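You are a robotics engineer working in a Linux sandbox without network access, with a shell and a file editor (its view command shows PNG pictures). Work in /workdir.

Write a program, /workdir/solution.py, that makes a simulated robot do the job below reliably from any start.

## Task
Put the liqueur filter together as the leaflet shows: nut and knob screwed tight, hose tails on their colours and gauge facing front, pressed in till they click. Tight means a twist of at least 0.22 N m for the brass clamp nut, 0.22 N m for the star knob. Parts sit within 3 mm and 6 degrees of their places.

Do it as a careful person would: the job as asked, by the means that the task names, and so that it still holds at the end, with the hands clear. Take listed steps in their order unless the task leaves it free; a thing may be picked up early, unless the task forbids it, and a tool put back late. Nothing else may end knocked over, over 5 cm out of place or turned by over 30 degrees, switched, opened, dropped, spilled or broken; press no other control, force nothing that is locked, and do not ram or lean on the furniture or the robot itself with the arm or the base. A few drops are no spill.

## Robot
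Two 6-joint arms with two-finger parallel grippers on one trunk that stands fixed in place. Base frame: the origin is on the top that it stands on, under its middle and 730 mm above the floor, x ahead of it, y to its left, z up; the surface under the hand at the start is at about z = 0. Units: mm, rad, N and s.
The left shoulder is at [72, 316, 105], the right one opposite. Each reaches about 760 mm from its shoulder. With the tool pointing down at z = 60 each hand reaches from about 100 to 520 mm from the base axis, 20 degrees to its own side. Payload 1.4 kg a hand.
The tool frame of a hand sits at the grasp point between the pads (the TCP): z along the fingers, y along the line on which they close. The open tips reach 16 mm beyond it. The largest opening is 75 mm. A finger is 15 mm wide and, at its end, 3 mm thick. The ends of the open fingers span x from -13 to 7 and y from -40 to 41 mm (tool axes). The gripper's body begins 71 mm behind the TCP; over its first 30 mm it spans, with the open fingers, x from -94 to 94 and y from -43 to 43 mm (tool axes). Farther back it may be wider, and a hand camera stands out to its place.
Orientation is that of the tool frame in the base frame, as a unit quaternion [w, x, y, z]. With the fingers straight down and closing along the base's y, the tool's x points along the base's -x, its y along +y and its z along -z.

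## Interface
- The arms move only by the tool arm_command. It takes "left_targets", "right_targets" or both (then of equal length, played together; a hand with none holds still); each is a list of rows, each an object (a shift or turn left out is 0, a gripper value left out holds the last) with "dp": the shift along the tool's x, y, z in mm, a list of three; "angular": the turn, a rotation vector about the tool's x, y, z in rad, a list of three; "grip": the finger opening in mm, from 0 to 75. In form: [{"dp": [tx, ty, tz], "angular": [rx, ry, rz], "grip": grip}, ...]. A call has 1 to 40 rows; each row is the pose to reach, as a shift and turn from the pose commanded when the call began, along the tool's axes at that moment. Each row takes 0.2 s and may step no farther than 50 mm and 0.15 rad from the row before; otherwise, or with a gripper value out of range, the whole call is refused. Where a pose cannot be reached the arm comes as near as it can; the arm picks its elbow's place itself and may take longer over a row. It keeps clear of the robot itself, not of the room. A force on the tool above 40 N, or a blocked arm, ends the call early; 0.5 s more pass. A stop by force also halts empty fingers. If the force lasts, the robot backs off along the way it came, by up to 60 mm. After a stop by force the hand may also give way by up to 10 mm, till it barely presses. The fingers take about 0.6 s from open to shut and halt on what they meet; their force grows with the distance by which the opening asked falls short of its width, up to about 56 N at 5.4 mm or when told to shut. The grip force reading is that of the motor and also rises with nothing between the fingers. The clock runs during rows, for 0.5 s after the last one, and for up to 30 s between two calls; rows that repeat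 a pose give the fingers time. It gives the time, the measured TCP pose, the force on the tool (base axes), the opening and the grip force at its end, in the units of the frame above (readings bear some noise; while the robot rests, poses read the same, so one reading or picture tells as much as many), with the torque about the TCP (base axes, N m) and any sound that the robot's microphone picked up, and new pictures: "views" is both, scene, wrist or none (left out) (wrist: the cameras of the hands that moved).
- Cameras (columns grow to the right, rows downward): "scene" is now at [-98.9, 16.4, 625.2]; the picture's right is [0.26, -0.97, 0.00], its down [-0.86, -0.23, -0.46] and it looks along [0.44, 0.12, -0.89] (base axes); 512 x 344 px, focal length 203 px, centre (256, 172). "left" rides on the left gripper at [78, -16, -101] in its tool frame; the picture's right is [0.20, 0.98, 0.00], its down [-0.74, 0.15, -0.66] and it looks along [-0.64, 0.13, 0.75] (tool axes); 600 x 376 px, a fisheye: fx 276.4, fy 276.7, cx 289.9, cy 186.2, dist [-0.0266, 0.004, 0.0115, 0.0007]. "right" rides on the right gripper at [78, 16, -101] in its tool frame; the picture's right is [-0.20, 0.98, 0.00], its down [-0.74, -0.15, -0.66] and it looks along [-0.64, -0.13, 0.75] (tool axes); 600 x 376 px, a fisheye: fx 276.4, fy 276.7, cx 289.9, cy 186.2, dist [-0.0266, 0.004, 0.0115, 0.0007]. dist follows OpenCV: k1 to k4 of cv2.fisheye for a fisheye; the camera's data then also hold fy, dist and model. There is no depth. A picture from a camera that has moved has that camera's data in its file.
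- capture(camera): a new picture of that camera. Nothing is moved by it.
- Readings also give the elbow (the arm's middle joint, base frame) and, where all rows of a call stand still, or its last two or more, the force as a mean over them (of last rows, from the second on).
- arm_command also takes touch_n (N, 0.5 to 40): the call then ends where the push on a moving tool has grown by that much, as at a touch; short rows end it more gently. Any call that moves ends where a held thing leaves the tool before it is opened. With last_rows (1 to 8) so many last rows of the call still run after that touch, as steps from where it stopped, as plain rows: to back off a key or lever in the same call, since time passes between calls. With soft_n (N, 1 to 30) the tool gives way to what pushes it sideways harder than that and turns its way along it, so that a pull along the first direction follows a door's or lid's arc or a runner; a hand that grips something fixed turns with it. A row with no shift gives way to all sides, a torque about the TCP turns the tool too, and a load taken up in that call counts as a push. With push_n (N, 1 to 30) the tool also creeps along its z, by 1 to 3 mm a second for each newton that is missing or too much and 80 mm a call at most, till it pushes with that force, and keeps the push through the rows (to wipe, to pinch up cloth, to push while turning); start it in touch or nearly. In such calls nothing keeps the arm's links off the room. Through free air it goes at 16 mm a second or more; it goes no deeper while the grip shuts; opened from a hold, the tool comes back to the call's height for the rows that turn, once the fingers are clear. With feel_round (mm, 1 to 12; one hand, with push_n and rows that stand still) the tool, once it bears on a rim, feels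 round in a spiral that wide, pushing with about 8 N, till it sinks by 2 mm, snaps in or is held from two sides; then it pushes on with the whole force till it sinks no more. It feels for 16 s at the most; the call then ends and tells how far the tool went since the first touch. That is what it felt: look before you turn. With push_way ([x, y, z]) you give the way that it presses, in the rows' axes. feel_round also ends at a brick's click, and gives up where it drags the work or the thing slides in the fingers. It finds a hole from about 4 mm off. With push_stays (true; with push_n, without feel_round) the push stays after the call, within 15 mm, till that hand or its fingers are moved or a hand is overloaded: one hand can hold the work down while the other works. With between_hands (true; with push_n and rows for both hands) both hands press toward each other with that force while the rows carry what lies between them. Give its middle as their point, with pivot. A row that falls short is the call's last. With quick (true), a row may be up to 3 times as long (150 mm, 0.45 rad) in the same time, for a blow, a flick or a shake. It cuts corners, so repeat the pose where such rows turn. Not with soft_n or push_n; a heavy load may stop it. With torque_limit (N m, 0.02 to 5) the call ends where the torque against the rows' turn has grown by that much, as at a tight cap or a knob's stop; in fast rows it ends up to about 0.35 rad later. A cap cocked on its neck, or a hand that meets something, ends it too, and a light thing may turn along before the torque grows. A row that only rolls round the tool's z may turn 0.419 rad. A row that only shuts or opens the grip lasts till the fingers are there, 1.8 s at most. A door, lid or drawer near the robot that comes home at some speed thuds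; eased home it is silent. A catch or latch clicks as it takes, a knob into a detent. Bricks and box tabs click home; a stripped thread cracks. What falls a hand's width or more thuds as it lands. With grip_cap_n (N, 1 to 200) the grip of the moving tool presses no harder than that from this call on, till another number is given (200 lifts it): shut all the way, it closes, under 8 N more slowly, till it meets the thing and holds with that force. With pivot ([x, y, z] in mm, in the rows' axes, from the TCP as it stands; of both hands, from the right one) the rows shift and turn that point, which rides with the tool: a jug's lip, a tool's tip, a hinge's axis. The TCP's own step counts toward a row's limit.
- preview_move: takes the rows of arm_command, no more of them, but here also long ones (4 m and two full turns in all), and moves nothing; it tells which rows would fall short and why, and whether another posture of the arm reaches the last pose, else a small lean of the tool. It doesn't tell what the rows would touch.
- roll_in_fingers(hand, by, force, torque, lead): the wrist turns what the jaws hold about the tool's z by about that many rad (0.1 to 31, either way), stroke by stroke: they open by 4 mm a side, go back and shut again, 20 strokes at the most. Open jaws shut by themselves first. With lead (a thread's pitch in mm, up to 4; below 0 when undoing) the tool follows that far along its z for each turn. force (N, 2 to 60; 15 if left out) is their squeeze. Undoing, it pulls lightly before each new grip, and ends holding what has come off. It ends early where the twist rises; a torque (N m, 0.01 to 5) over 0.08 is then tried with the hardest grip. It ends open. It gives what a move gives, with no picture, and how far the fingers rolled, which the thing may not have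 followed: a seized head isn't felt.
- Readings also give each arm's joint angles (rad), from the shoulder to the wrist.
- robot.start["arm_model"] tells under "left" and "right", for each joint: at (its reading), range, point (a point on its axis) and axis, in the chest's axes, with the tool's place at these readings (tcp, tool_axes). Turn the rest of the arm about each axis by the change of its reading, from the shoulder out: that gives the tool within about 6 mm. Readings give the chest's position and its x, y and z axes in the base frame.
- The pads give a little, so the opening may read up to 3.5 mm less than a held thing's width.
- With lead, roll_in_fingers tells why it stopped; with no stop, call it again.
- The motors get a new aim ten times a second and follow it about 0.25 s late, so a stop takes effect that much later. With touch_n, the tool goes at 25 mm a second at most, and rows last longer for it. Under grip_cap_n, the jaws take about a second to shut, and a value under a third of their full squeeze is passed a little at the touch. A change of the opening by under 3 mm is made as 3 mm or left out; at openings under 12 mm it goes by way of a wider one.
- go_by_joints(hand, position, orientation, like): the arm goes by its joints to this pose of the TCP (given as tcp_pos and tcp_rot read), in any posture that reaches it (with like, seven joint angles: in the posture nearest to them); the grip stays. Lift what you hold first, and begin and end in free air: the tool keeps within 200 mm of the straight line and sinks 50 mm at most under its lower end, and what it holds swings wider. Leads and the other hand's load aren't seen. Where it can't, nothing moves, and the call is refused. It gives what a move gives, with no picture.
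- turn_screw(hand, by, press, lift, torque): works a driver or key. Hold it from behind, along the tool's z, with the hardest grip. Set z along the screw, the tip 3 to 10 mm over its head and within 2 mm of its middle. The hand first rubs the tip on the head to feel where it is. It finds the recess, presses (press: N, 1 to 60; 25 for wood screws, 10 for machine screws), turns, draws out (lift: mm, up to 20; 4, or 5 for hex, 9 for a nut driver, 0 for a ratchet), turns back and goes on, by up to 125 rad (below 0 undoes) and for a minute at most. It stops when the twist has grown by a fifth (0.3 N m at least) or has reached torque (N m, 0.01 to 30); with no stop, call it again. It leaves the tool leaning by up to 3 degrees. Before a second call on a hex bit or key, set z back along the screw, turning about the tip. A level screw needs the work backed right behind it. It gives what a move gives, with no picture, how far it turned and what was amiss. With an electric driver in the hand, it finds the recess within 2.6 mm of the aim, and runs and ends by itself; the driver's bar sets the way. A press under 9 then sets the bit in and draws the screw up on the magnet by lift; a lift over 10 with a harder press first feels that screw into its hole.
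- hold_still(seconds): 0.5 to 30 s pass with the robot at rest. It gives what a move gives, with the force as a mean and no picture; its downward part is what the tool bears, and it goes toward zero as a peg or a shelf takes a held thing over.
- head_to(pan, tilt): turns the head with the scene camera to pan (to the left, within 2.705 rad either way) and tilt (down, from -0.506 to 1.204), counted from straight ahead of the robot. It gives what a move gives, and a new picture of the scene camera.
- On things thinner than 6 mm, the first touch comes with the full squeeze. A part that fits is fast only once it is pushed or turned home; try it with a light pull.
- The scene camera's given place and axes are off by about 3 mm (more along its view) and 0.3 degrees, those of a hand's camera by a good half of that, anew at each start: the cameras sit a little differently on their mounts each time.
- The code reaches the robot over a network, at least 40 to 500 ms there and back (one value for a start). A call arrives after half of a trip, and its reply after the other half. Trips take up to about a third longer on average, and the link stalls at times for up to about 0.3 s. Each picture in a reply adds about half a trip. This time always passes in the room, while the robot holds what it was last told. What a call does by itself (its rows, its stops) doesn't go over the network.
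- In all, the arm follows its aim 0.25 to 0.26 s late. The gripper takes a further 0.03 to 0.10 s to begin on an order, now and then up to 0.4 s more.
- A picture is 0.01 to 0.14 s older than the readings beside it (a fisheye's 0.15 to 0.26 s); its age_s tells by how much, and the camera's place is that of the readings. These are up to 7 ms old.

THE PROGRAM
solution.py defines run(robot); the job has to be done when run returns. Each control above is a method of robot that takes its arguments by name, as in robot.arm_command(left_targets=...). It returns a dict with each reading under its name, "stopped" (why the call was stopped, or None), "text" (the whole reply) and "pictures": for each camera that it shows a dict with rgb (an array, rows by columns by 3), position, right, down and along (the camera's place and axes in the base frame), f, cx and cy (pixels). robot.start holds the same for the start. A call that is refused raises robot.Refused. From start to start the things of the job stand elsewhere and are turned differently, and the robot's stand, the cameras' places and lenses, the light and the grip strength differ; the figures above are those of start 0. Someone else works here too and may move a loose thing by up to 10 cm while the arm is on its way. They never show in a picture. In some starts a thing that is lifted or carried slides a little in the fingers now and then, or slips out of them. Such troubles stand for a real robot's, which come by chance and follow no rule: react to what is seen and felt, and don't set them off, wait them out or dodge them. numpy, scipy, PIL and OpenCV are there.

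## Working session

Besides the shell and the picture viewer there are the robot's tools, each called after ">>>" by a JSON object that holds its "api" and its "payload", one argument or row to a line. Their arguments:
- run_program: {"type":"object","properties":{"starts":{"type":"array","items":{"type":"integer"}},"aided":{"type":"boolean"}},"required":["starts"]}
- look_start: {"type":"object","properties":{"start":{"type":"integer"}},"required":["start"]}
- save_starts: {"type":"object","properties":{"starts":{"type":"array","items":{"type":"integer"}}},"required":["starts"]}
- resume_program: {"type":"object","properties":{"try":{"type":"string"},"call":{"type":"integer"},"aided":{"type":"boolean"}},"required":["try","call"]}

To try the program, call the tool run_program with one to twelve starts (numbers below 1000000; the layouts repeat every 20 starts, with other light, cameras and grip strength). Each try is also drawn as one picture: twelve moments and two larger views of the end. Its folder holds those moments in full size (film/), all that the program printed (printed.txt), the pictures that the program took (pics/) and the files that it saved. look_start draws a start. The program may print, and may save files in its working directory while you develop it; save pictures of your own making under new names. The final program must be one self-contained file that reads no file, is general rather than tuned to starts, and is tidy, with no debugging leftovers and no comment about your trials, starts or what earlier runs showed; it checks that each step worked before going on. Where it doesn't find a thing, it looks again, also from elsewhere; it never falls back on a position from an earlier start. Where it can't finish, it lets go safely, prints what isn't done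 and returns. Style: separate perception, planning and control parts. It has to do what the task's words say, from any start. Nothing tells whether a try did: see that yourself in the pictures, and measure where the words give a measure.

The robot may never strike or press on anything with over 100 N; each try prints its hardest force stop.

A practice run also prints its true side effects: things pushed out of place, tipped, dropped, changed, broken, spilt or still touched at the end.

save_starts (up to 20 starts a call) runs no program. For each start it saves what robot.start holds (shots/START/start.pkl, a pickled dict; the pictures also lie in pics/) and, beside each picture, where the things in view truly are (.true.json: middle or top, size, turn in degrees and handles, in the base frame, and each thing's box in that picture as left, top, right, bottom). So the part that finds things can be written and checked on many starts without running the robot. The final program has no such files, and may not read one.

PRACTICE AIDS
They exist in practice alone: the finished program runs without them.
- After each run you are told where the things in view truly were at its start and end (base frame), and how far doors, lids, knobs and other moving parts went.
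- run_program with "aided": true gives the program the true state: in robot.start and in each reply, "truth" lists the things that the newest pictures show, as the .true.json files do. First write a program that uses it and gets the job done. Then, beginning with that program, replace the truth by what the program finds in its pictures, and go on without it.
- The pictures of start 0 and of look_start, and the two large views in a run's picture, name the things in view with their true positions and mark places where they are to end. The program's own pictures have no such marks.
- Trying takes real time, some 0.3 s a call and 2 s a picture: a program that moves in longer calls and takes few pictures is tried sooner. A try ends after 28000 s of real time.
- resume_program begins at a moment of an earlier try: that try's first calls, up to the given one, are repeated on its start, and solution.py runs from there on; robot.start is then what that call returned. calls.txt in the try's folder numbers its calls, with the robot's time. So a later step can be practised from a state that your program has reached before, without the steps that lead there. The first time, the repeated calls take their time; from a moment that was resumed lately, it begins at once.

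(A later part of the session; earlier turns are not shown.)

```bash
cd /workdir && cat src/a_geometry.py src/b_models.py
```

```text
from copy import copy
from dataclasses import dataclass, replace
from functools import cached_property, lru_cache
from itertools import islice, product, takewhile

import cv2
import numpy as np
from scipy.optimize import least_squares
from scipy.sparse.csgraph import dijkstra
from scipy.spatial import ConvexHull, cKDTree
from scipy.spatial.transform import Rotation

# ======================================================================================
# Geometry
# ======================================================================================

EX, EY, UP = np.eye(3)
DOWN = np.diag([-1.0, 1, -1])
HANDS = ("left", "right")


def vec(*values):
    return np.array(values, float)


def unit(v):
    return v / (np.linalg.norm(v, axis=-1, keepdims=True) + 1e-12)


def norm(v):
    return float(np.linalg.norm(v))


def cross(a, b):
    return vec(a[1] * b[2] - a[2] * b[1], a[2] * b[0] - a[0] * b[2], a[0] * b[1] - a[1] * b[0])


def flat(v):
    return vec(v[0], v[1], 0)


def turn(rotvec):
    return cv2.Rodrigues(np.asarray(rotvec, float))[0]


def spin(axis, degrees):
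    return turn(np.asarray(axis, float) * np.radians(degrees))


def rotvec(R):
    return Rotation.from_matrix(R).as_rotvec()


def swing(a, b):
    """The smallest rotation that takes direction a to direction b."""
    axis = cross(a, b)
    return turn(unit(axis) * np.arctan2(norm(axis), np.dot(a, b)))


def between(a, b):
    return float(np.degrees(np.arctan2(norm(cross(a, b)), np.dot(a, b))))


def heading(v):
    return float(np.degrees(np.arctan2(v[1], v[0])))


def wrap(degrees):
    return (degrees + 180) % 360 - 180


def circle(radius, z=0.0, count=24):
    a = (np.arange(count) + 0.5) * 2 * np.pi / count
    return np.c_[radius * np.cos(a), radius * np.sin(a), np.full(count, float(z))]


def corners(xs, ys, zs):
    return np.array([(x, y, z) for x in xs for y in ys for z in zs], float)


class Pose:
    """A rigid transform: a position in mm and a rotation matrix."""

    def __init__(self, p=(0, 0, 0), R=None):
        self.p = np.array(p, float)
        self.R = np.eye(3) if R is None else np.array(R, float)

    def __call__(self, points):
        return np.asarray(points, float) @ self.R.T + self.p

    def __matmul__(self, other):
        return Pose(self(other.p), self.R @ other.R)

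    @property
    def inv(self):
        return Pose(-self.p @ self.R, self.R.T)

    @property
    def axis(self):
        return self.R[:, 2]

    @property
    def yaw(self):
        return heading(self.R[:, 0])

    @property
    def tilt(self):
        return between(self.axis, UP)

    def shifted(self, shift):
        return Pose(self.p + shift, self.R)

    def turned(self, R, about=None):
        about = self.p if about is None else about
        return Pose(about + R @ (self.p - about), R @ self.R)

    def stepped(self, step):
        return Pose(self.p + step[:3], turn(step[3:]) @ self.R)

    def minus(self, other):
        """The step (shift, rotation vector) that leads from the other pose to this one."""
        return np.r_[self.p - other.p, rotvec(self.R @ other.R.T)]

    def toward(self, other, share):
        return self.stepped(other.minus(self) * share)


class Solid:
    """The convex hull of some points, with an optional convex bore taken out of it."""

    def __init__(self, points, bore=None, colour=None):
        self.points, self.colour = np.asarray(points, float), colour
        self.faces = self._faces(self.points)
        self.low, self.high = self.points.min(0), self.points.max(0)
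        self.bore = None if bore is None else self._faces(bore)

    @staticmethod
    def _faces(points):
        return np.unique(ConvexHull(points).equations.round(5), axis=0)

    @staticmethod
    def _clip(faces, eye, rays, grow):
        gap = faces[:, :3] @ eye + faces[:, 3] - grow
        rate = rays @ faces[:, :3].T
        t = -gap / np.where(np.abs(rate) < 1e-9, 1e-9, rate)
        return np.where(rate <= -1e-9, t, 0).max(1), np.where(rate > -1e-9, t, 1e6).min(1)

    def entry(self, eye, rays, grow=0.0):
        """How far unit rays from the eye travel before they meet the solid."""
        near, far = self._clip(self.faces, eye, rays, grow)
        if self.bore is not None:
            hole_near, hole_far = self._clip(self.bore, eye, rays, -grow)
            near = np.where((hole_near <= near) & (near <= hole_far), hole_far, near)
        return np.where(near < far, near, np.inf)

    @staticmethod
    def excess(faces, points):
        return (points @ faces[:, :3].T + faces[:, 3]).max(1)

    def distance(self, points):
        """A lower bound of each point's distance from the hull; negative inside."""
        return self.excess(self.faces, points)


def blunt(outward, slopes):
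    """The normals of the two faces that meet at each point of a level edge, from their elevations."""
    return np.stack([outward * np.cos(a) + UP * np.sin(a) for a in np.radians(slopes)], 1)


class Shape:
    """A thing's solids and the edges that a camera can see on it."""

    def __init__(self, step=2.5):
        self.step = step
        self.solids, self.cones = [], []
        self.points, self.tangents, self.sides = np.zeros((0, 3)), np.zeros((0, 3)), np.zeros((0, 2, 3))

    def add(self, points, tangents, sides=0.0):
        """Adds edge points. A blunt edge, given with its two faces' normals, shows only on the outline."""
        self.points = np.vstack([self.points, points])
        self.tangents = np.vstack([self.tangents, np.broadcast_to(tangents, points.shape)])
        self.sides = np.vstack([self.sides, np.broadcast_to(sides, (len(points), 2, 3))])
        return self

    def ring(self, radius, z, at=Pose(), step=None, slopes=None):
        points = circle(radius, z, max(12, int(2 * np.pi * radius / (step or self.step))))
        sides = 0.0 if slopes is None else blunt(unit(points * [1, 1, 0]), slopes) @ at.R.T
        return self.add(at(points), unit(np.cross(UP, points)) @ at.R.T, sides)

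    def line(self, a, b, step=None):
        a, b = vec(*a), vec(*b)
        count = max(2, int(norm(b - a) / (step or self.step)))
        return self.add(a + np.outer((np.arange(count) + 0.5) / count, b - a), unit(b - a))

    def tube(self, radius, low, high, bore=0.0, top_radius=None, at=Pose(), rings=True, colour=None):
        top_radius = radius if top_radius is None else top_radius
        hull = np.vstack([circle(radius, low, 28), circle(top_radius, high, 28)])
        hole = at(np.vstack([circle(bore, low - 1, 20), circle(bore, high + 1, 20)])) if bore else None
        self.solids.append(Solid(at(hull), hole, colour))
        self.cones.append((at, radius, low, top_radius, high))
        if rings:
            self.ring(radius, low, at).ring(top_radius, high, at)
            if bore:
                self.ring(bore, low, at).ring(bore, high, at)
        return self

    def drum(self, radius, low, high, chamfer, at=Pose(), colour=None):
        """A cylinder with chamfered rims."""
        rims = [(radius - chamfer, low, (-90, -45)), (radius, low + chamfer, (-45, 0)),
                (radius, high - chamfer, (0, 45)), (radius - chamfer, high, (45, 90))]
        self.solids.append(Solid(at(np.vstack([circle(r, z, 24) for r, z, _ in rims])), None, colour))
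        self.cones.append((at, radius, low + chamfer, radius, high - chamfer))
        for r, z, slopes in rims:
            self.ring(r, z, at, slopes=slopes)
        return self

    def prism(self, outline, low, high, step=None, colour=None):
        lower = np.c_[outline, np.full(len(outline), low)]
        upper = np.c_[outline, np.full(len(outline), high)]
        self.solids.append(Solid(np.vstack([lower, upper]), None, colour))
        for i in range(len(outline)):
            self.line(lower[i - 1], lower[i], step).line(upper[i - 1], upper[i], step)
            self.line(lower[i], upper[i], step)
        return self

    def block(self, half_x, half_y, low, high, step=None):
        return self.prism(vec(half_x, half_y) * [[1, 1], [-1, 1], [-1, -1], [1, -1]], low, high, step)

    def edges(self, eye):
        """Edge points and their tangents, with the outlines of round parts as seen from the eye."""
        shown = np.einsum("ijk,ik->ij", self.sides, eye - self.points).prod(1) <= 0
        points, tangents = [self.points[shown]], [self.tangents[shown]]
        for at, r0, z0, r1, z1 in self.cones:
            e = at.inv(eye)
            reach = (r0 + (r1 - r0) * (e[2] - z0) / (z1 - z0)) / max(norm(e[:2]), 1e-6)
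            if abs(reach) < 0.95 and z1 - z0 > 3:
                count = max(2, int((z1 - z0) / min(self.step, 2.0)))
                for side in (1, -1):
                    out = turn(UP * (np.arctan2(e[1], e[0]) + side * np.arccos(reach)))[:, 0]
                    a, b = at(out * r0 + UP * z0), at(out * r1 + UP * z1)
                    points.append(a + np.outer((np.arange(count) + 0.5) / count, b - a))
                    tangents.append(np.tile(unit(b - a), (count, 1)))
        return np.vstack(points), np.vstack(tangents)

    @cached_property
    def hull(self):
        return np.vstack([s.points for s in self.solids])

    @cached_property
    def ball(self):
        middle = (self.hull.min(0) + self.hull.max(0)) / 2
        return middle, np.linalg.norm(self.hull - middle, axis=1).max()

    @cached_property
    def skin(self):
        """Points about 4 mm apart all over the outside."""
        points = [self.points]
        for solid in self.solids:
            for a, b, c in solid.points[ConvexHull(solid.points).simplices]:
                count = int(max(norm(b - a), norm(c - a), norm(c - b)) / 3) + 1
                u, v = np.array([(i, j) for i in range(count + 1) for j in range(count + 1 - i)]).T / count
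                face = a + np.outer(u, b - a) + np.outer(v, c - a)
                points.append(face if solid.bore is None else face[solid.excess(solid.bore, face) > 0])
        points = np.vstack(points)
        return points[np.unique(np.floor(points / 4), axis=0, return_index=True)[1]]

    def gap(self, points, most=30.0):
        """About how far the nearest of some points is, up to a limit."""
        for solid in self.solids:
            near = points[((points > solid.low - most) & (points < solid.high + most)).all(1)]
            if len(near):
                most = min(most, solid.distance(near).min())
        return most

    def entry(self, eye, rays, grow=0.0):
        return np.min([s.entry(eye, rays, grow) for s in self.solids], axis=0)

    def distance(self, points):
        return np.min([s.distance(points) for s in self.solids], axis=0)


def angle_about(axis, a, b):
    a, b = a - axis * (a @ axis), b - axis * (b @ axis)
    return np.arctan2(axis @ cross(a, b), a @ b)


class Chain:
    """One arm's kinematics: a turning base, three parallel joints and a two-joint wrist."""

    def __init__(self, model, chest):
        used = [i for i, axis in enumerate(model["axis"]) if any(axis)]
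        self.home = np.array(model["at"])[used]
        self.low, self.high = np.array(model["range"])[used].T
        self.points = np.array(model["point"])[used] + chest
        self.axes = unit(np.array(model["axis"])[used])
        self.tool = Pose(np.array(model["tcp"]) + chest,
                         Rotation.from_matrix(np.array(model["tool_axes"]).T).as_matrix())
        p, a = self.points, self.axes
        self.wrist = p[5] + a[5] * ((p[4] - p[5]) @ a[5])
        self.foot = flat(p[0])

    def frames(self, q):
        """The tool's pose, and a point on and the direction of every joint's axis."""
        link, points, axes = Pose(), [], []
        for point, axis, angle in zip(self.points, self.axes, q - self.home):
            points.append(link(point))
            axes.append(link.R @ axis)
            link = link @ Pose().turned(turn(axis * angle), point)
        return link @ self.tool, np.array(points), np.array(axes)

    def pose(self, q):
        return self.frames(q)[0]

    def jacobian(self, q, point=None):
        tool, points, axes = self.frames(q)
        return np.vstack([np.cross(axes, (tool.p if point is None else point) - points).T, axes.T])

    def solve(self, pose):
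        """The joint angles for a pose, whatever their limits; None if it is too far away."""
        p, a = self.points, self.axes
        motion = pose @ self.tool.inv
        swivel = angle_about(a[0], cross(a[1], UP), motion(self.wrist) - p[0])
        motion = motion.turned(turn(-a[0] * swivel), p[0])
        last = motion.R @ a[5]
        fifth = unit(cross(a[3], last)) * np.sign(cross(a[3], a[5]) @ a[4])
        bend = angle_about(a[3], a[4], fifth)
        bent = turn(a[3] * bend)
        span = motion(self.wrist) - bent @ (self.wrist - p[3]) - p[1]
        upper, fore = p[2] - p[1], p[3] - p[2]
        cosine = (span @ span - upper @ upper - fore @ fore) / (2 * norm(upper) * norm(fore))
        if abs(cosine) > 0.999:
            return None
        elbow = np.arccos(cosine) - angle_about(a[2], upper, fore)
        shoulder = angle_about(a[1], upper + turn(a[2] * elbow) @ fore, span)
        lean = angle_about(fifth, bent @ a[5], last)
        roll = angle_about(last, fifth, motion.R @ a[4])
        q = self.home + [swivel, shoulder, elbow, bend - shoulder - elbow, lean, roll]
        middle = (self.low + self.high) / 2
        return middle + (q - middle + np.pi) % (2 * np.pi) - np.pi

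    def room(self, q):
        """The least angle that is left to any joint's end."""
        return float(np.min(np.minimum(q - self.low, self.high - q)))
from a_geometry import *
# ======================================================================================
# Models of the hand and the parts
# ======================================================================================


PAD_POINT = vec(1.5, 0, 11)


@lru_cache(maxsize=None)
def hand_shape(hand, width):
    """The gripper at an opening in whole mm, with the outline that its own camera sees."""
    shape = Shape(2.0)
    tip = [(7, 0, 16), (7, 2.7, 16), (-4, 0, 15), (-4, 2.7, 15)]
    kink = [(7, 0, -12), (7, 7.5, -12), (-28, 0, -12), (-28, 5, -12)]
    root = [(7, 23, -50), (7, 23, -68), (7, 3, -68), (-84, 3, -62), (-84, 23, -68), (-84, 3, -68)]
    outline = [(7.3, 18.5, -38.5), (7.2, 7.6, -12.1), (7.1, 2.7, 15.9), (6.6, 0.2, 15.4),
               (-4.3, 0, 14.8), (-23.1, 0.5, -6), (-42.2, 1.9, -27.5)]
    for side in (1, -1):
        for points in (tip + kink, kink + root):
            shape.solids.append(Solid((np.array(points) + EY * width / 2) * [1, side, 1]))
        line = (np.array(outline) + EY * width / 2) * [1, side, 1]
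        for a, b in zip(line, line[1:]):
            shape.line(a, b)
    shape.solids.append(Solid(corners((8, -92), (-48, 48), (-63, -200))))
    return shape


@lru_cache(maxsize=None)
def hand_body(hand, width):
    """All of a hand that can meet something: fingers, body, camera and wrist."""
    side = 16 if hand == "right" else -16
    camera = np.vstack([corners((64, 94), (side - 20, side + 20), (-90, -132)), corners((8,), (-25, 25), (-105, -150))])
    body = Shape()
    body.solids = hand_shape(hand, width).solids[:4] + [
        Solid(corners((8, -94), (-45, 45), (-68, -135))), Solid(camera),
        Solid(corners((-5, -120), (-38, 38), (-135, -275)))]
    body.bulk = np.vstack([solid.points for solid in body.solids[4:]])
    return body


DECK, BOSS_TOP, SLEEVE_TOP, THREAD_TOP, ROD_TOP = 40.0, 52.1, 97.4, 110.5, 161.0
PORTS = {"blue tail": vec(-80, -24, DECK), "yellow tail": vec(80, -24, DECK), "gauge": vec(-80, 28, DECK)}


def base_shape():
    shape = Shape().block(114.6, 64.9, 2.8, 13, 6).block(104.9, 49.8, 13, DECK, 4)
    for port in PORTS.values():
        shape.ring(15.15, 0.6, Pose(port)).ring(7.0, 0.6, Pose(port))
    shape.tube(32.4, DECK, BOSS_TOP - 2.2).ring(30.2, BOSS_TOP)
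    shape.tube(32.4, BOSS_TOP - 2.2, BOSS_TOP, top_radius=30.2, rings=False)
    return shape.tube(7.9, BOSS_TOP, SLEEVE_TOP).tube(6.1, SLEEVE_TOP, THREAD_TOP).tube(3.9, THREAD_TOP, ROD_TOP)


def knob_shape():
    angles = np.arange(72) * np.pi / 36
    rays = np.c_[np.cos(angles), np.sin(angles), 0 * angles]
    star = rays * (18.8 + 1.2 * np.cos(6 * angles))[:, None]
    along = unit(np.roll(star, -1, 0) - np.roll(star, 1, 0))
    shape = Shape(1.8)
    for inset, z, slopes in ((0, 13.3, (-90, 0)), (0, 24.4, (0, 50)), (2, 26, (50, 90))):
        shape.add(star - inset * rays + UP * z, along, blunt(np.cross(along, UP), slopes))
    shape.solids.append(Solid(np.vstack([0.96 * star[::6] + UP * z for z in (13.3, 25)]), None, "dark"))
    return shape.tube(10.7, 0, 13.3, colour="dark")


def tail_shape(colour):
    shape = Shape(1.5).tube(5, -12, 0).drum(12, 0, 16, 0.8, colour=colour)
    for low in (16, 22.7, 29.4):
        shape.tube(6.2, low, low + 6.6, top_radius=4.5, rings=False)
    return shape.ring(4.5, 36.6)


def gauge_shape():
    dial = Pose((0, 0, 36.8), spin(EX, 90))
    shape = Shape(1.8).tube(5, -12, 0).prism(circle(9.3, 0, 6)[:, :2], 0, 15.5, colour="gold")
    shape.drum(22.5, -9, 9, 0.7, dial, "dark").ring(19.8, 9.2, dial)
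    shape.solids.append(Solid(dial(np.vstack([circle(20.1, 8), circle(20.1, 9.1)])), None, "light"))
    return shape


def bowl_shape():
    shape = Shape(4.0).tube(41, 0, 4.2).tube(37, 4.2, 85, rings=False).ring(37, 85, step=3)
    shape.tube(14, 88, 105, 6, rings=False).ring(14, 88, step=2)
    return shape.ring(14, 105, step=1.2).ring(6, 105, step=1.5)


def lying(height, rolls=(0,), count=16):
    return [Pose(UP * height, spin(UP, yaw) @ spin(EY, 90) @ spin(UP, roll))
            for yaw in np.arange(count) * 360 / count for roll in rolls]


def upright(height=0.0, yaws=(0,)):
    return [Pose(UP * height, spin(UP, yaw)) for yaw in yaws]


@dataclass(eq=False)
class Kind:
    """A sort of part: its shape, the coloured spot by which it is found, and how it may rest."""

    name: str
    shape: Shape
    colours: tuple
    radii: tuple
    middle: float
    rests: list
    count: int = 1
    round: bool = True
    support: float = 0.6
    squeeze: float = 30.0
    lies: tuple = (np.eye(3),)


@dataclass(eq=False)
class Part:
    """A part and where it is: in the base frame, or in the tool frame while a hand holds it."""

    kind: Kind
    pose: Pose
    mounted: bool = False

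    @property
    def middle(self):
        return self.pose(self.kind.shape.ball[0])


BOARD_TOP, RAIL_TOP, RACK_TOP = 8.0, 16.0, 21.0
SIDEWAYS = spin(EY, 90)
TAIL_RESTS = upright(RACK_TOP) + lying(16)
GAUGE_RESTS = upright(RACK_TOP, range(0, 360, 30)) + lying(14, (90, 270)) + lying(20, (45, 135, 225, 315))
GAUGE_RESTS += lying(23, (0, 180))
BOWL_RESTS = upright(6) + [Pose(UP * 6, spin(UP, yaw) @ spin(EY, 10)) for yaw in range(0, 360, 60)]

BASE = base_shape()
DISC_BOARD, BOWL_BOARD = Shape().block(109, 135, 0, BOARD_TOP, 8), Shape().block(135, 130, 0, BOARD_TOP, 8)
BOARD_FIXTURES = [(Shape().block(15, 90, BOARD_TOP, RACK_TOP - 0.5), Pose((-85, 0, 0)))]
PLATE = Shape().block(36, 100, 0, 10)
PLATES = [(PLATE, Pose((60, y, 0))) for y in (300, -300)]
NECK = Shape(1.0).tube(14, DECK + 93, DECK + 110, 6).tube(3.9, DECK + 110, ROD_TOP)
SEAL = Kind("seal", Shape().tube(41.5, 0, 5, 33.8, colour="red"), ("red",), (32, 43), 3, upright(RAIL_TOP),
            squeeze=10)
DISC = Kind("drain disc", Shape().tube(28.8, 0, 9.8, 8.8, colour="teal"), ("teal",), (9, 29), 5, upright(5), 4)
PAD = Kind("filter pad", Shape().tube(29, 0, 4, 9, colour="light"), ("white",), (10, 28), 2, upright(RAIL_TOP), 3,
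           squeeze=6)
NUT = Kind("clamp nut", Shape(2.0).tube(18.45, 0, 14, 6.6, colour="gold"), ("gold",), (0, 18), 7, upright(6))
KNOB = Kind("star knob", knob_shape(), ("dark",), (0, 19), 18, upright(6, (0, 15, 30, 45)), round=False)
BOWL = Kind("bowl", bowl_shape(), (), (), 105, BOWL_RESTS, support=0.38)
BLUE = Kind("blue tail", tail_shape("blue"), ("blue",), (0, 12), 8, TAIL_RESTS, support=0.52, lies=(SIDEWAYS,))
YELLOW = Kind("yellow tail", tail_shape("yellow"), ("yellow",), (0, 12), 8, TAIL_RESTS, support=0.52, lies=(SIDEWAYS,))
GAUGE = Kind("gauge", gauge_shape(), ("dark", "white"), (0, 17), 36.8, GAUGE_RESTS, round=False,
             lies=(spin(EX, 90), spin(EX, -90), spin(EY, 69), spin(EY, -69)))
FITTINGS = (GAUGE, BLUE, YELLOW)
KINDS = (SEAL, DISC, PAD, NUT, KNOB, BOWL, BLUE, YELLOW, GAUGE)
```

```bash
cd /workdir && cat src/c_vision.py
```

```text
from b_models import *
# ======================================================================================
# Perception
# ======================================================================================


CELL, SPOT_HEIGHT = 4, 20
TABLE_X, TABLE_Y, TABLE_REACH = (-100, 540), (-760, 680), 500


@lru_cache(maxsize=None)
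def table_grid(z, cell):
    x, y = np.mgrid[TABLE_X[0]:TABLE_X[1]:cell, TABLE_Y[0]:TABLE_Y[1]:cell]
    return np.stack([x, y, np.full(x.shape, z)], -1).astype(float)


def camera_pose(picture):
    axes = np.c_[picture["right"], picture["down"], picture["along"]]
    return Pose(picture["position"], Rotation.from_matrix(axes).as_matrix())


def spread(across, height, tilt, yaw):
    """How far a pose may be off, in mm and degrees."""
    return np.r_[across, across, height, np.radians([tilt, tilt, yaw])]


@dataclass
class Sighting:
    """A fitted pose, the share of its edge points that were met, their share in sight and their number."""

    pose: Pose
    support: float = 0.0
    share: float = 0.0
    count: int = 0
    covariance: np.ndarray = None
    score: float = 0.0

    @property
    def evidence(self):
        return self.count * (self.support - 0.3)


class View:
    """A picture, the place of its camera and the known things that may hide others in it.

    A hand camera's view also has the tool's pose, and the arm with its joint angles as they read.
    """

    FISHEYE_RADIUS = 292

    def __init__(self, picture, pose, blockers=(), tool=None, arm=None, angles=None):
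        self.picture, self.rgb, self.pose = picture, picture["rgb"], pose
        self.blockers, self.tool, self.arm, self.angles = list(blockers), tool, arm, angles
        self.focal = vec(picture["f"], picture.get("fy", picture["f"]))
        self.centre = vec(picture["cx"], picture["cy"])
        self.lens, self.seen_cells = picture.get("dist"), {}

    def _stretch(self, angle):
        return np.polyval([*self.lens[::-1], 1], angle ** 2)

    def project(self, points):
        c = (points - self.pose.p) @ self.pose.R
        if self.lens is None:
            return c[..., :2] / np.maximum(c[..., 2:], 1e-3) * self.focal + self.centre
        radius = np.hypot(c[..., 0], c[..., 1]) + 1e-9
        angle = np.minimum(np.arctan2(radius, c[..., 2]), 1.6)
        return c[..., :2] * (angle * self._stretch(angle) / radius)[..., None] * self.focal + self.centre

    def rays(self, pixels):
        xy = (pixels - self.centre) / self.focal
        depth = np.ones(xy.shape[:-1])
        if self.lens is not None:
            angle = radius = np.linalg.norm(xy, axis=-1) + 1e-9
            for _ in range(5):
                angle = radius / self._stretch(angle)
            depth = radius / np.tan(angle)
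        return unit(np.concatenate([xy, depth[..., None]], axis=-1)) @ self.pose.R.T

    def framed(self, pixels):
        inside = (pixels > 3).all(-1) & (pixels < vec(*self.rgb.shape[1::-1]) - 4).all(-1)
        if self.lens is not None:
            inside &= np.linalg.norm(pixels - self.centre, axis=-1) < self.FISHEYE_RADIUS
        return inside

    def free_range(self, rays, grow=1.5):
        """How far rays go before they meet one of the blockers."""
        ranges = np.full(len(rays), 1e5)
        for shape, at in self.blockers:
            middle, radius = at(shape.ball[0]) - self.pose.p, shape.ball[1] + grow
            near = middle @ middle - np.maximum(rays @ middle, 0) ** 2 < radius ** 2
            if near.any():
                ranges[near] = np.minimum(ranges[near], shape.entry(at.inv(self.pose.p), rays[near] @ at.R, grow))
        return ranges

    def shows(self, points):
        shown = self.framed(self.project(points))
        rays = points[shown] - self.pose.p
        shown[shown] = self.free_range(unit(rays)) > np.linalg.norm(rays, axis=1)
        return shown

    def at_height(self, ray, z):
        return self.pose.p + ray * (z - self.pose.p[2]) / min(ray[2], -1e-3)

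    @cached_property
    def colours(self):
        """For each named colour how much every pixel has it, with the grey table as the white point."""
        rgb = cv2.GaussianBlur(self.rgb, (0, 0), 0.6).astype(np.float32)
        points = table_grid(0, 16).reshape(-1, 3)
        points = points[(points[:, 0] > 60) & (points[:, 0] < 450) & (np.abs(points[:, 1]) < 480)]
        columns, rows = self.project(points[self.shows(points)]).round().astype(int).T
        samples = rgb[rows, columns] if len(rows) > 120 else rgb[8:150:6, 80:-80:6].reshape(-1, 3)
        greys = samples[(samples.min(1) > 0.72 * samples.max(1)) & (samples.max(1) > 70)]
        grey = np.median(greys, axis=0) if len(greys) > 20 else np.full(3, 160, np.float32)
        grey = np.clip(grey, 0.9 * grey.mean(), 1.1 * grey.mean())
        hue, strength, value = cv2.split(cv2.cvtColor(rgb / grey, cv2.COLOR_RGB2HSV))

        def over(x, level, width):
            return np.clip((x - level) / width + 0.5, 0, 1)

        def hued(middle, half, least):
            near = 1 - over(np.abs(wrap(hue - middle)), half, 5)
            return near * over(strength, least, 0.12) * over(value, 0.15, 0.1)

        pale = 1 - over(strength, 0.22, 0.1)
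        white = min(1.13, 235 / float(grey.max()))
        return {"red": hued(3, 17, 0.48), "teal": hued(178, 24, 0.28), "blue": hued(222, 16, 0.42),
                "gold": hued(40, 13, 0.58), "yellow": hued(53, 10, 0.5),
                "wood": hued(33, 9, 0.24) * (1 - over(strength, 0.6, 0.1)),
                "white": pale * over(value, white, 0.16), "light": pale * over(value, 0.62, 0.15),
                "dark": (1 - over(strength, 0.38, 0.1)) * (1 - over(value, 0.6, 0.16))}

    def from_above(self, image, z, cell):
        """An image laid out on the table's grid as if all of it were at height z."""
        pixels = self.project(table_grid(z, cell)).astype(np.float32)
        return cv2.remap(image, pixels[..., 0], pixels[..., 1], cv2.INTER_LINEAR)

    def sees(self, z=SPOT_HEIGHT):
        """Which cells of the table's grid are in sight at a height."""
        if z not in self.seen_cells:
            points = table_grid(z, CELL)
            shown = np.linalg.norm(points - self.pose.p, axis=-1) < (1100 if self.lens is None else 520)
            shown[shown] = self.shows(points[shown])
            self.seen_cells[z] = shown.astype(np.float32)
        return self.seen_cells[z]

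    def agreement(self, kind, pose):
        """How well the picture has a part's colours inside its outline, and lacks them around it."""
        pixels = self.project(pose(kind.shape.hull))
        low, high = pixels.min(0) - 5, pixels.max(0) + 5
        pixels = low + np.mgrid[0:1:22j, 0:1:22j].reshape(2, -1).T * (high - low)
        pixels = pixels[self.framed(pixels)].round()
        if len(pixels) < 20:
            return 0.0
        rays, (columns, rows) = self.rays(pixels), pixels.astype(int).T
        solids = kind.shape.solids
        ranges = np.array([s.entry(pose.inv(self.pose.p), rays @ pose.R) for s in solids])
        met, first = np.isfinite(ranges.min(0)), ranges.argmin(0)
        clear = self.free_range(rays) > np.where(met, ranges.min(0), norm(pose.p - self.pose.p))
        scores, weights = [], []
        for i, solid in enumerate(solids):
            own = met & clear & (first == i)
            if solid.colour and own.any():
                scores.append(self.colours[solid.colour][rows[own], columns[own]].mean())
                weights.append(min(own.sum(), 25))
        around = ~met & clear
        if not scores:
            return 0.0
        spill = self.colours[kind.colours[0]][rows[around], columns[around]].mean() if around.any() else 0
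        return float(np.average(scores, weights=weights) - 0.5 * spill)

    @cached_property
    def gradients(self):
        smooth = cv2.GaussianBlur(self.rgb.astype(np.float32), (0, 0), 0.7)
        return cv2.Sobel(smooth, -1, 1, 0, scale=1 / 8), cv2.Sobel(smooth, -1, 0, 1, scale=1 / 8)

    def visible_edges(self, shape, pose):
        """The shape's edge points that are in sight, their tangents, and what share of it they are."""
        eye = pose.inv(self.pose.p)
        points, tangents = shape.edges(eye)
        if shape.solids:
            facing = shape.entry(eye, unit(points - eye), -0.25) > np.linalg.norm(points - eye, axis=1) - 1.2
            points, tangents = points[facing], tangents[facing]
        shown = self.shows(pose(points))
        return points[shown], tangents[shown], shown.sum() / max(len(shown), 1)

    def outline(self, pose, points, tangents):
        pixels = self.project(pose(points))
        along = unit(self.project(pose(points + 0.3 * tangents)) - pixels)
        return pixels, np.c_[-along[:, 1], along[:, 0]]

    def contrast(self, pixels, normals):
        """The strength of edges across the given normals, for a row of pixels per normal."""
        pixels = pixels.astype(np.float32)
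        gx, gy = (cv2.remap(g, pixels[..., 0], pixels[..., 1], cv2.INTER_LINEAR) for g in self.gradients)
        nx, ny = normals.astype(np.float32).T[:, :, None, None]
        across, along = gx * nx + gy * ny, gy * nx - gx * ny
        return np.maximum(np.linalg.norm(across, axis=-1) - 0.7 * np.linalg.norm(along, axis=-1), 0)

    def slide(self, shape, pose, reach, step=2, most=160):
        """Moves a pose across the picture to where its edges fit best. Gives the score and the pose."""
        points, tangents, _ = self.visible_edges(shape, pose)
        if len(points) < 8:
            return 0.0, pose
        some = slice(None, None, len(points) // most + 1)
        pixels, normals = self.outline(pose, points[some], tangents[some])
        shifts = np.mgrid[-reach:reach + 1:step, -reach:reach + 1:step].reshape(2, -1).T
        strength = self.contrast(pixels[:, None] + shifts, normals)
        scores = (strength / (strength + 6)).mean(0)
        middle = pixels.mean(0)
        start, end = self.rays(middle), self.rays(middle + shifts[scores.argmax()])
        distance = norm(pose(points).mean(0) - self.pose.p)
        if reach > 12:
            return scores.max(), pose.turned(swing(start, end), self.pose.p)
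        return scores.max(), pose.shifted((end - start) * distance)

    def match(self, pose, points, tangents, span):
        """For each edge point the likeliest edge in the picture within a span, with a weight."""
        pixels, normals = self.outline(pose, points, tangents)
        offsets = np.arange(-span - 0.5, span + 0.6, 0.5)
        strength = self.contrast(pixels[:, None] + offsets[:, None] * normals[:, None], normals)
        strength = cv2.GaussianBlur(strength, (3, 1), 0)
        inner = strength[:, 1:-1]
        peaks = (inner >= strength[:, :-2]) & (inner > strength[:, 2:])
        scores = peaks * inner / (inner + 10) * np.exp(-0.5 * (offsets[1:-1] / (0.6 * span)) ** 2)
        best, rows = scores.argmax(1) + 1, np.arange(len(points))
        a, b, c = (strength[rows, best + i] for i in (-1, 0, 1))
        offset = offsets[best] + 0.25 * np.clip((a - c) / np.minimum(a - 2 * b + c, -1e-6), -1, 1)
        return pixels + offset[:, None] * normals, normals, (scores.max(1) > 0) * b * b / (b * b + 12)

    def fit(self, shape, pose, sigma, spans=(5, 4, 3, 2, 2), prior=None):
        """Fits a pose to the picture's edges, searching fewer pixels around them in each round."""
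        prior, nudges = prior or pose, vec(0.1, 0.1, 0.1, 1e-3, 1e-3, 1e-3)
        for span in spans:
            points, tangents, share = self.visible_edges(shape, pose)
            if len(points) < 8:
                return Sighting(pose)
            targets, normals, weights = self.match(pose, points, tangents, span)

            def misses(trial):
                return ((self.project(trial(points)) - targets) * normals).sum(1)

            errors = misses(pose)
            slopes = np.stack([misses(pose.stepped(n)) - errors for n in np.diag(nudges)], 1) / nudges
            step, off = np.zeros(6), pose.minus(prior)
            for _ in range(5):
                trust = 2 * weights / (1 + ((errors + slopes @ step) / (0.25 * span)) ** 2)
                covariance = np.linalg.inv(slopes.T @ (slopes * trust[:, None]) + np.diag(sigma ** -2))
                step = -covariance @ (slopes.T @ (trust * errors) + off / sigma ** 2)
            pose = pose.stepped(step)
        return Sighting(pose, float((weights * (np.abs(misses(pose)) < 1)).mean()), share, len(points), covariance)

    def seek(self, shape, pose, sigma, reach=30, rolls=(0,)):
        """Fits a pose that may be far off because the camera's place is uncertain."""
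        sight = unit(pose.p - self.pose.p)
        trials = [self.slide(shape, pose.turned(spin(sight, roll), self.pose.p), reach) for roll in rolls]
        return self.fit(shape, max(trials, key=lambda trial: trial[0])[1], sigma, (7, 6, 5, 4, 3, 2, 2))


def offsets_around(radius, cell):
    half = int(radius / cell) + 1
    x, y = np.mgrid[-half:half + 1, -half:half + 1] * float(cell)
    return np.hypot(x, y), np.arctan2(y, x)


def peaks(scores, points, apart, least, near, reach, most):
    """The grid points of the highest local maxima, optionally only those near a place."""
    tops = (scores >= cv2.dilate(scores, np.ones((apart, apart), np.uint8))) & (scores > least)
    if near is not None:
        tops &= np.linalg.norm((points - near)[..., :2], axis=-1) < reach
    return points[tops][np.argsort(-scores[tops])[:most]]


def colour_spots(view, colour, radii, z, near, reach, most):
    """Sight rays to the spots at a height that have a colour between two radii and lack it around them."""
    seen = view.sees(z)
    image = view.from_above(view.colours[colour], z, CELL) * seen
    distance, _ = offsets_around(radii[1] + 20, CELL)

    def mean(inner, outer):
        kernel = ((distance >= inner) & (distance <= outer)).astype(np.float32)
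        kernel /= kernel.sum()
        return cv2.filter2D(image, -1, kernel) / np.maximum(cv2.filter2D(seen, -1, kernel), 0.6)

    scores = cv2.GaussianBlur(mean(*radii) - 0.8 * mean(radii[1] + 8, radii[1] + 20), (0, 0), 0.7)
    points = peaks(scores, table_grid(z, CELL), 7, 0.22, near, reach, most)
    return unit(points - view.pose.p)


def neck_spots(view, near, reach, most=6):
    """Sight rays to where the circles of the clear bowl's neck and shoulder may be."""
    scores = 0
    for z, radii, weight in ((110, (5.8, 13.3), 1.0), (90, (37,), 0.7)):
        image = view.from_above(view.rgb.astype(np.float32), z, 2)
        gx, gy = cv2.Sobel(image, -1, 0, 1, scale=1 / 8), cv2.Sobel(image, -1, 1, 0, scale=1 / 8)
        energy = (gx * gx + gy * gy).sum(-1) + 30
        doubled = ((gx * gx - gy * gy).sum(-1) / energy, 2 * (gx * gy).sum(-1) / energy)
        for radius in radii:
            distance, angle = offsets_around(radius + 3, 2)
            ring = np.exp(-0.5 * ((distance - radius) / 1.2) ** 2)
            for field, wave in zip(doubled, (np.cos, np.sin)):
                scores = scores + weight * cv2.filter2D(field, -1, ring * wave(2 * angle) / ring.sum())
    points = table_grid(110, 2)
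    scores *= view.framed(view.project(points)) & (np.linalg.norm(points - view.pose.p, axis=-1) < 420)
    points = peaks(scores, points, 11, 0.6, near, reach, 3 * most)
    return unit(points[view.shows(points)][:most] - view.pose.p)


def judge(view, kind, sighting):
    """Scores a sighting; zero if the edges or the colours do not bear it out."""
    colour = view.agreement(kind, sighting.pose) if kind.colours else 0.8
    good = sighting.support >= kind.support and colour >= 0.55 and sighting.share >= 0.4
    sighting.score = good * (sighting.support + colour) / 2 * (0.8 + 0.2 * sighting.share)
    return sighting


def facing(views, kind, pose):
    """The pose or, for the gauge, its half turn: whichever has the dial where the pictures show it."""
    flipped = pose @ Pose(R=spin(UP, 180))
    lead = sum(view.agreement(kind, flipped) - view.agreement(kind, pose) for view in views if kind is GAUGE)
    return flipped if lead > 0.15 else pose


def plausibility(kind, pose):
    """Less than one for a part that would hang in the air on its side."""
    return 1.0 if pose.tilt < 20 else float(np.interp(pose(kind.shape.hull)[:, 2].min(), (11, 17), (1, 0.8)))


def refit(view, kind, pose, sigma, reach=6):
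    """Fits a part that should be close to a given pose."""
    _, start = view.slide(kind.shape, pose, reach, 1 if reach < 8 else 2)
    seen = view.fit(kind.shape, start, sigma, (4, 3, 3, 2, 2), pose)
    seen.pose = facing([view], kind, seen.pose)
    return judge(view, kind, seen)


def like(part, pose):
    """The pose, for a round part without the turn about its axis that nobody can see."""
    return Pose(pose.p, swing(part.pose.axis, pose.axis) @ part.pose.R) if part.kind.round else pose


def squared(kind, pose):
    """The pose, for a round part that is not upright turned about its axis so that its y is level."""
    if not kind.round or not 5 < pose.tilt < 175:
        return pose
    across = unit(cross(UP, pose.axis))
    return Pose(pose.p, np.c_[cross(across, pose.axis), across, pose.axis])


def track(view, part, pose, reach=10):
    """Fits a part that stands or lies near a pose. It counts as upright unless a tilt fits clearly better."""
    kind = part.kind
    seen = refit(view, kind, pose, spread(5, 3, 7, 10), reach)
    if seen.pose.tilt < 14:
        erect = seen.pose.turned(swing(seen.pose.axis, UP), seen.pose(kind.shape.ball[0]))
        standing = refit(view, kind, erect, spread(5, 3, 0.2, 10), 3)
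        seen = standing if seen.pose.tilt < 7 or standing.support > seen.support - 0.07 else seen
    seen.pose = like(part, seen.pose)
    seen.score *= plausibility(kind, seen.pose)
    return seen


def track_load(view, load):
    """Fits the part in the hand. It counts as unmoved unless a slide fits clearly better."""
    expected = view.tool @ load.pose
    tilt = 1.2 if load.kind in FITTINGS else 0.5
    seen = refit(view, load.kind, expected, spread(2.5, 2.5, tilt, 0.8), 5)
    if seen.support < 0.72:
        pivoted = [expected.turned(spin(view.tool.R[:, 1], angle), view.tool(PAD_POINT)) for angle in range(-42, 43, 6)]
        slid = sorted((view.slide(load.kind.shape, pose, 20) for pose in pivoted), key=lambda trial: -trial[0])
        fits = [refit(view, load.kind, pose, spread(3, 3, 4, 4), 2) for _, pose in slid[:3]]
        better = [fit for fit in fits if fit.support > seen.support + 0.12 and fit.evidence > 1.1 * seen.evidence]
        seen = max([seen] + better, key=lambda fit: fit.evidence)
    return seen


def find_parts(view, kind, things, near=None, reach=130, on_deck=False):
    """The parts of a kind that a picture shows apart from the known things, the surest first."""
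    most, z, rests = kind.count + 6, SPOT_HEIGHT if kind.colours else 110, kind.rests
    if on_deck:
        z, rests = DECK + 15, [rest.shifted(UP * (DECK - rest(kind.shape.hull)[:, 2].min())) for rest in rests]
    if near is not None and kind.colours:
        near = view.at_height(unit(near - view.pose.p), z)
    rays = [ray for colour in kind.colours for ray in colour_spots(view, colour, kind.radii, z, near, reach, most)]
    found = []
    for ray in rays if kind.colours else neck_spots(view, near, reach):
        spot = view.at_height(ray, z)
        if spot[0] > TABLE_REACH or any(shape.distance(at.inv(spot[None]))[0] < 2 for shape, at in things):
            continue
        guesses = []
        for rest in rests:
            middle = rest(UP * kind.middle)
            guesses.append(rest.shifted(view.at_height(ray, middle[2]) - middle))
        if kind.colours:
            matches = np.array([view.agreement(kind, guess) for guess in guesses])
            guesses = [guesses[i] for i in np.argsort(-matches)[:18] if matches[i] > 0.3]
        scale = view.focal[0] / norm(view.at_height(ray, min(z, DECK)) - view.pose.p)
        slid = sorted((view.slide(kind.shape, guess, int(2 + 3 * scale), 1 + int(scale)) for guess in guesses),
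                      key=lambda trial: -trial[0])
        sigma = spread(8, 4, 6 if len(kind.rests) < 5 else 12, 12)
        spans = (5, 4, 3, 3, 2, 2) if scale > 1 else (3, 2, 2, 2)
        fits = [judge(view, kind, view.fit(kind.shape, pose, sigma, spans)) for _, pose in slid[:4]]
        for fit in fits:
            fit.score *= plausibility(kind, fit.pose)
        found += sorted(fits, key=lambda fit: -fit.score)[:2 if kind is GAUGE else 1]
    found = [fit for fit in found if fit.score > 0 and not overlaps(kind, fit.pose, things)]
    return sorted(found, key=lambda fit: -fit.score)


def overlaps(kind, pose, things):
    """Whether a part at a pose would take up the room of a known thing."""
    points = pose(kind.shape.skin)
    middle, radius = pose(kind.shape.ball[0]), kind.shape.ball[1]
    for shape, at in things:
        if norm(at(shape.ball[0]) - middle) < shape.ball[1] + radius:
            if (shape.distance(at.inv(points)) < 1).mean() > 0.2 or norm(flat(at(shape.ball[0]) - middle)) < 18:
                return True
    return False


def guesses_on_base(views, kind, things, base):
    """Poses in which a part may have come to rest on the base."""
    fits = [fit for view in views if kind.colours for fit in find_parts(view, kind, things, base(UP * DECK), 110, True)]
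    if kind in FITTINGS:
        seats = [base @ Pose(port + UP * 4, spin(UP, yaw)) for port in PORTS.values()
                 for yaw in range(0, 1 if kind.round else 180, 20)]
        fits += [track(view, Part(kind, seat), seat) for view in views for seat in seats if not overlaps(kind, seat, things)]
    return [fit for fit in fits if fit.score]


def inventory(views, kind, things, count, base=None, doubts=()):
    """Up to so many parts of a kind that several views bear out and that are none of the known things.

    Only if the base is given are they looked for on it too. Places in doubt count for less.
    """
    proposals = [fit for view in views for fit in find_parts(view, kind, things)]
    proposals += guesses_on_base(views, kind, things, base) if base else []
    tried, rated = [], []
    for pose in (fit.pose for fit in sorted(proposals, key=lambda fit: -fit.score)):
        middle = pose(kind.shape.ball[0])
        if any(norm(middle - p) < 12 and between(pose.axis, axis) < 25 for p, axis in tried):
            continue
        tried.append((middle, pose.axis))
        votes = []
        for view in views:
            scale = view.focal[0] / norm(middle - view.pose.p)
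            share = view.shows(pose(kind.shape.hull[::5])).mean()
            if scale > 0.5 and share > 0.6:
                votes.append((track(view, Part(kind, pose), pose, 7), (scale * share) ** 2))
        total = sum(weight for _, weight in votes)
        rating = sum(fit.score * weight for fit, weight in votes) / (total + 0.25)
        rating *= 0.7 ** sum(norm(middle - place) < 15 for place in doubts)
        note("rate", kind.name, middle, round(pose.tilt), rating, len(votes))
        if rating > 0.3:
            rated.append((rating, max(votes, key=lambda vote: vote[0].score * vote[1] ** 0.3)[0].pose))
    parts = []
    for _, pose in sorted(rated, key=lambda option: -option[0]):
        if len(parts) < count and not overlaps(kind, pose, [(kind.shape, part.pose) for part in parts]):
            parts.append(Part(kind, squared(kind, facing(views, kind, pose))))
    return parts


def find_boards(views, parts):
    """The shapes and poses of the two wooden boards, on which most of the parts lie."""
    seen = sum(view.sees() for view in views)
    wood = sum(view.from_above(view.colours["wood"], BOARD_TOP, CELL) * view.sees() for view in views)
    wood, points = wood / np.maximum(seen, 1), table_grid(0, CELL)
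    distance, angle = offsets_around(215, CELL)
    options = []
    for shape in (DISC_BOARD, BOWL_BOARD):
        half_x, half_y, _ = shape.hull.max(0)
        scores, yaws = [], np.arange(-20, 21, 2)
        for yaw in np.radians(yaws):
            out = np.maximum(distance * np.abs(np.cos(angle - yaw)) - half_x, distance * np.abs(np.sin(angle - yaw)) - half_y)
            inside, outside = (out < 0) & (out > -20), (out > 0) & (out < 20)
            scores.append(cv2.filter2D(wood, -1, inside / inside.sum() - outside / outside.sum()))
        fields = np.dstack([points, yaws[np.argmax(scores, 0)], np.max(scores, 0)])
        options.append([(found[4] + 0.04 * sum(norm(flat(part.middle - found[:3])) < 150 for part in parts),
                         shape, Pose(found[:3], spin(UP, found[3])))
                        for found in peaks(fields[..., 4], fields, 25, 0.15, None, 0, 6)])
    pairs = [pair for pair in product(*options) if norm(pair[0][2].p - pair[1][2].p) > 240]
    note("boards", [[(round(float(o[0]), 2), *o[2].p[:2].astype(int).tolist()) for o in own[:3]] for own in options])
    return [board[1:] for board in max(pairs, key=lambda pair: pair[0][0] + pair[1][0], default=())]


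def find_base(view):
    """The level base that best fits a picture, looked for at pairs of a bluish and a yellowish ring."""
    light = np.log(view.rgb.astype(np.float32) + 20)
    blueness = view.from_above(light[..., 2] - light[..., :2].mean(-1), DECK, 3)
    distance, _ = offsets_around(24, 3)
    ring, around = (distance > 6) & (distance < 14), (distance > 18) & (distance < 24)
    rings = cv2.filter2D(blueness, -1, ring / ring.sum() - around / around.sum())
    points = table_grid(DECK, 3)
    rings *= view.framed(view.project(points))
    span = PORTS["yellow tail"] - PORTS["blue tail"]
    trials = []
    for blue in peaks(rings, points, 7, 0.03, None, 0, 80):
        for yellow in peaks(-rings, points, 7, 0.03, blue, norm(span) + 12, 30):
            if norm(yellow - blue) > norm(span) - 12:
                R = spin(UP, heading(yellow - blue))
                trials.append(view.slide(BASE, Pose((blue + yellow) / 2 - R @ (PORTS["blue tail"] + span / 2), R), 1, 1))
    trials.sort(key=lambda trial: -trial[0])
    fits = [view.fit(BASE, Pose(flat(pose.p), pose.R), spread(10, 0.2, 0.1, 8), (4, 3, 2, 2)) for _, pose in trials[:5]]
    best = max(fits, key=lambda fit: fit.support, default=None)
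    return best if best and best.support > 0.55 else None


def camera_mount(hand, given, views):
    """The camera's true place on the gripper, from the outline of the open fingers."""
    fingers = Shape().add(hand_shape(hand, 75).points, hand_shape(hand, 75).tangents)
    steps = []
    for view in views:
        bare = View(view.picture, given)
        _, start = bare.slide(fingers, Pose(), 8, 1)
        steps.append(bare.fit(fingers, start, spread(5, 5, 0.15, 0.15), prior=Pose()).pose.minus(Pose()))
    return Pose().stepped(np.median(steps, axis=0)).inv @ given


def landmarks(views):
    """For each disc, pad or seal that several views show, its sight rays in those views' tool frames."""
    groups = []
    for view, kind in product(views, (DISC, PAD, SEAL)):
        for fit in find_parts(view, kind, []):
            middle = fit.pose(kind.shape.ball[0])
            group = next((rays for other, place, rays in groups if other is kind and norm(place - middle) < 30), None)
            if group is None:
                groups.append((kind, middle, []))
                group = groups[-1][2]
            if fit.share > 0.8 and fit.score > 0.7:
                group.append((view, unit(middle - view.pose.p) @ view.tool.R))
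    return [rays for _, _, rays in groups if len(rays) > 1]


def ray_misses(eyes, rays):
    """The angles by which rays pass the point that is nearest to them all."""
    across = np.eye(3) - rays[:, :, None] * rays[:, None]
    sights = np.linalg.solve(across.sum(0), np.einsum("ijk,ik->j", across, eyes)) - eyes
    return np.cross(rays, unit(sights))


def arm_errors(arms, sightings, base, marks=()):
    """Each arm's joint offsets and shift with which all sightings of the base and of landmarks agree.

    The wrist joints may be off by several degrees, but in front of the shoulder the tool's
    position reads nearly right, which ties the shift to the offsets.
    """
    weights = []
    for view, seen in sightings:
        lever = np.eye(6)
        lever[:3, 3:] = np.cross(np.eye(3), seen.pose.p - view.tool.p).T
        covariance = 6 * seen.covariance + lever @ np.diag(spread(0.9, 1.1, 0.22, 0.22) ** 2) @ lever.T
        weights.append(np.linalg.inv(np.linalg.cholesky(covariance)))
    homes = [Pose(arm.model.foot + vec(336, 0, 122), DOWN) for arm in arms]
    postures = [arm.model.solve(home) for arm, home in zip(arms, homes)]
    views = {view for view, _ in sightings} | {view for mark in marks for view, _ in mark}
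    sigma = np.r_[4, 4, 0.35, np.tile([0.005, 0.006, 0.007, 0.05, 0.05, 0.05, 2, 2, 2], len(arms))]

    def unpack(x):
        errors = {}
        for arm, home, q, own in zip(arms, homes, postures, x[3:].reshape(-1, 9)):
            errors[arm] = own[:6], own[6:] + home.p - arm.model.pose(q + own[:6] * [0, 0, 0, 1, 1, 1]).p
        return errors, Pose(base.p + vec(x[0], x[1], 0), spin(UP, x[2]) @ base.R)

    def misfit(x):
        errors, standing = unpack(x)
        tools = {view: view.arm.model.pose(view.angles + errors[view.arm][0]).shifted(errors[view.arm][1]) for view in views}
        misses = [weight @ (tools[view] @ view.tool.inv @ seen.pose).minus(standing)
                  for (view, seen), weight in zip(sightings, weights)]
        for mark in marks:
            eyes, rays = zip(*((tools[view](view.arm.mount.p), tools[view].R @ ray) for view, ray in mark))
            misses += list(ray_misses(np.array(eyes), np.array(rays)) / 0.005)
        return np.concatenate([x / sigma] + [miss / (1 + miss @ miss / 16) ** 0.35 for miss in misses])

    return unpack(least_squares(misfit, np.zeros(len(sigma)), x_scale=sigma).x)
```

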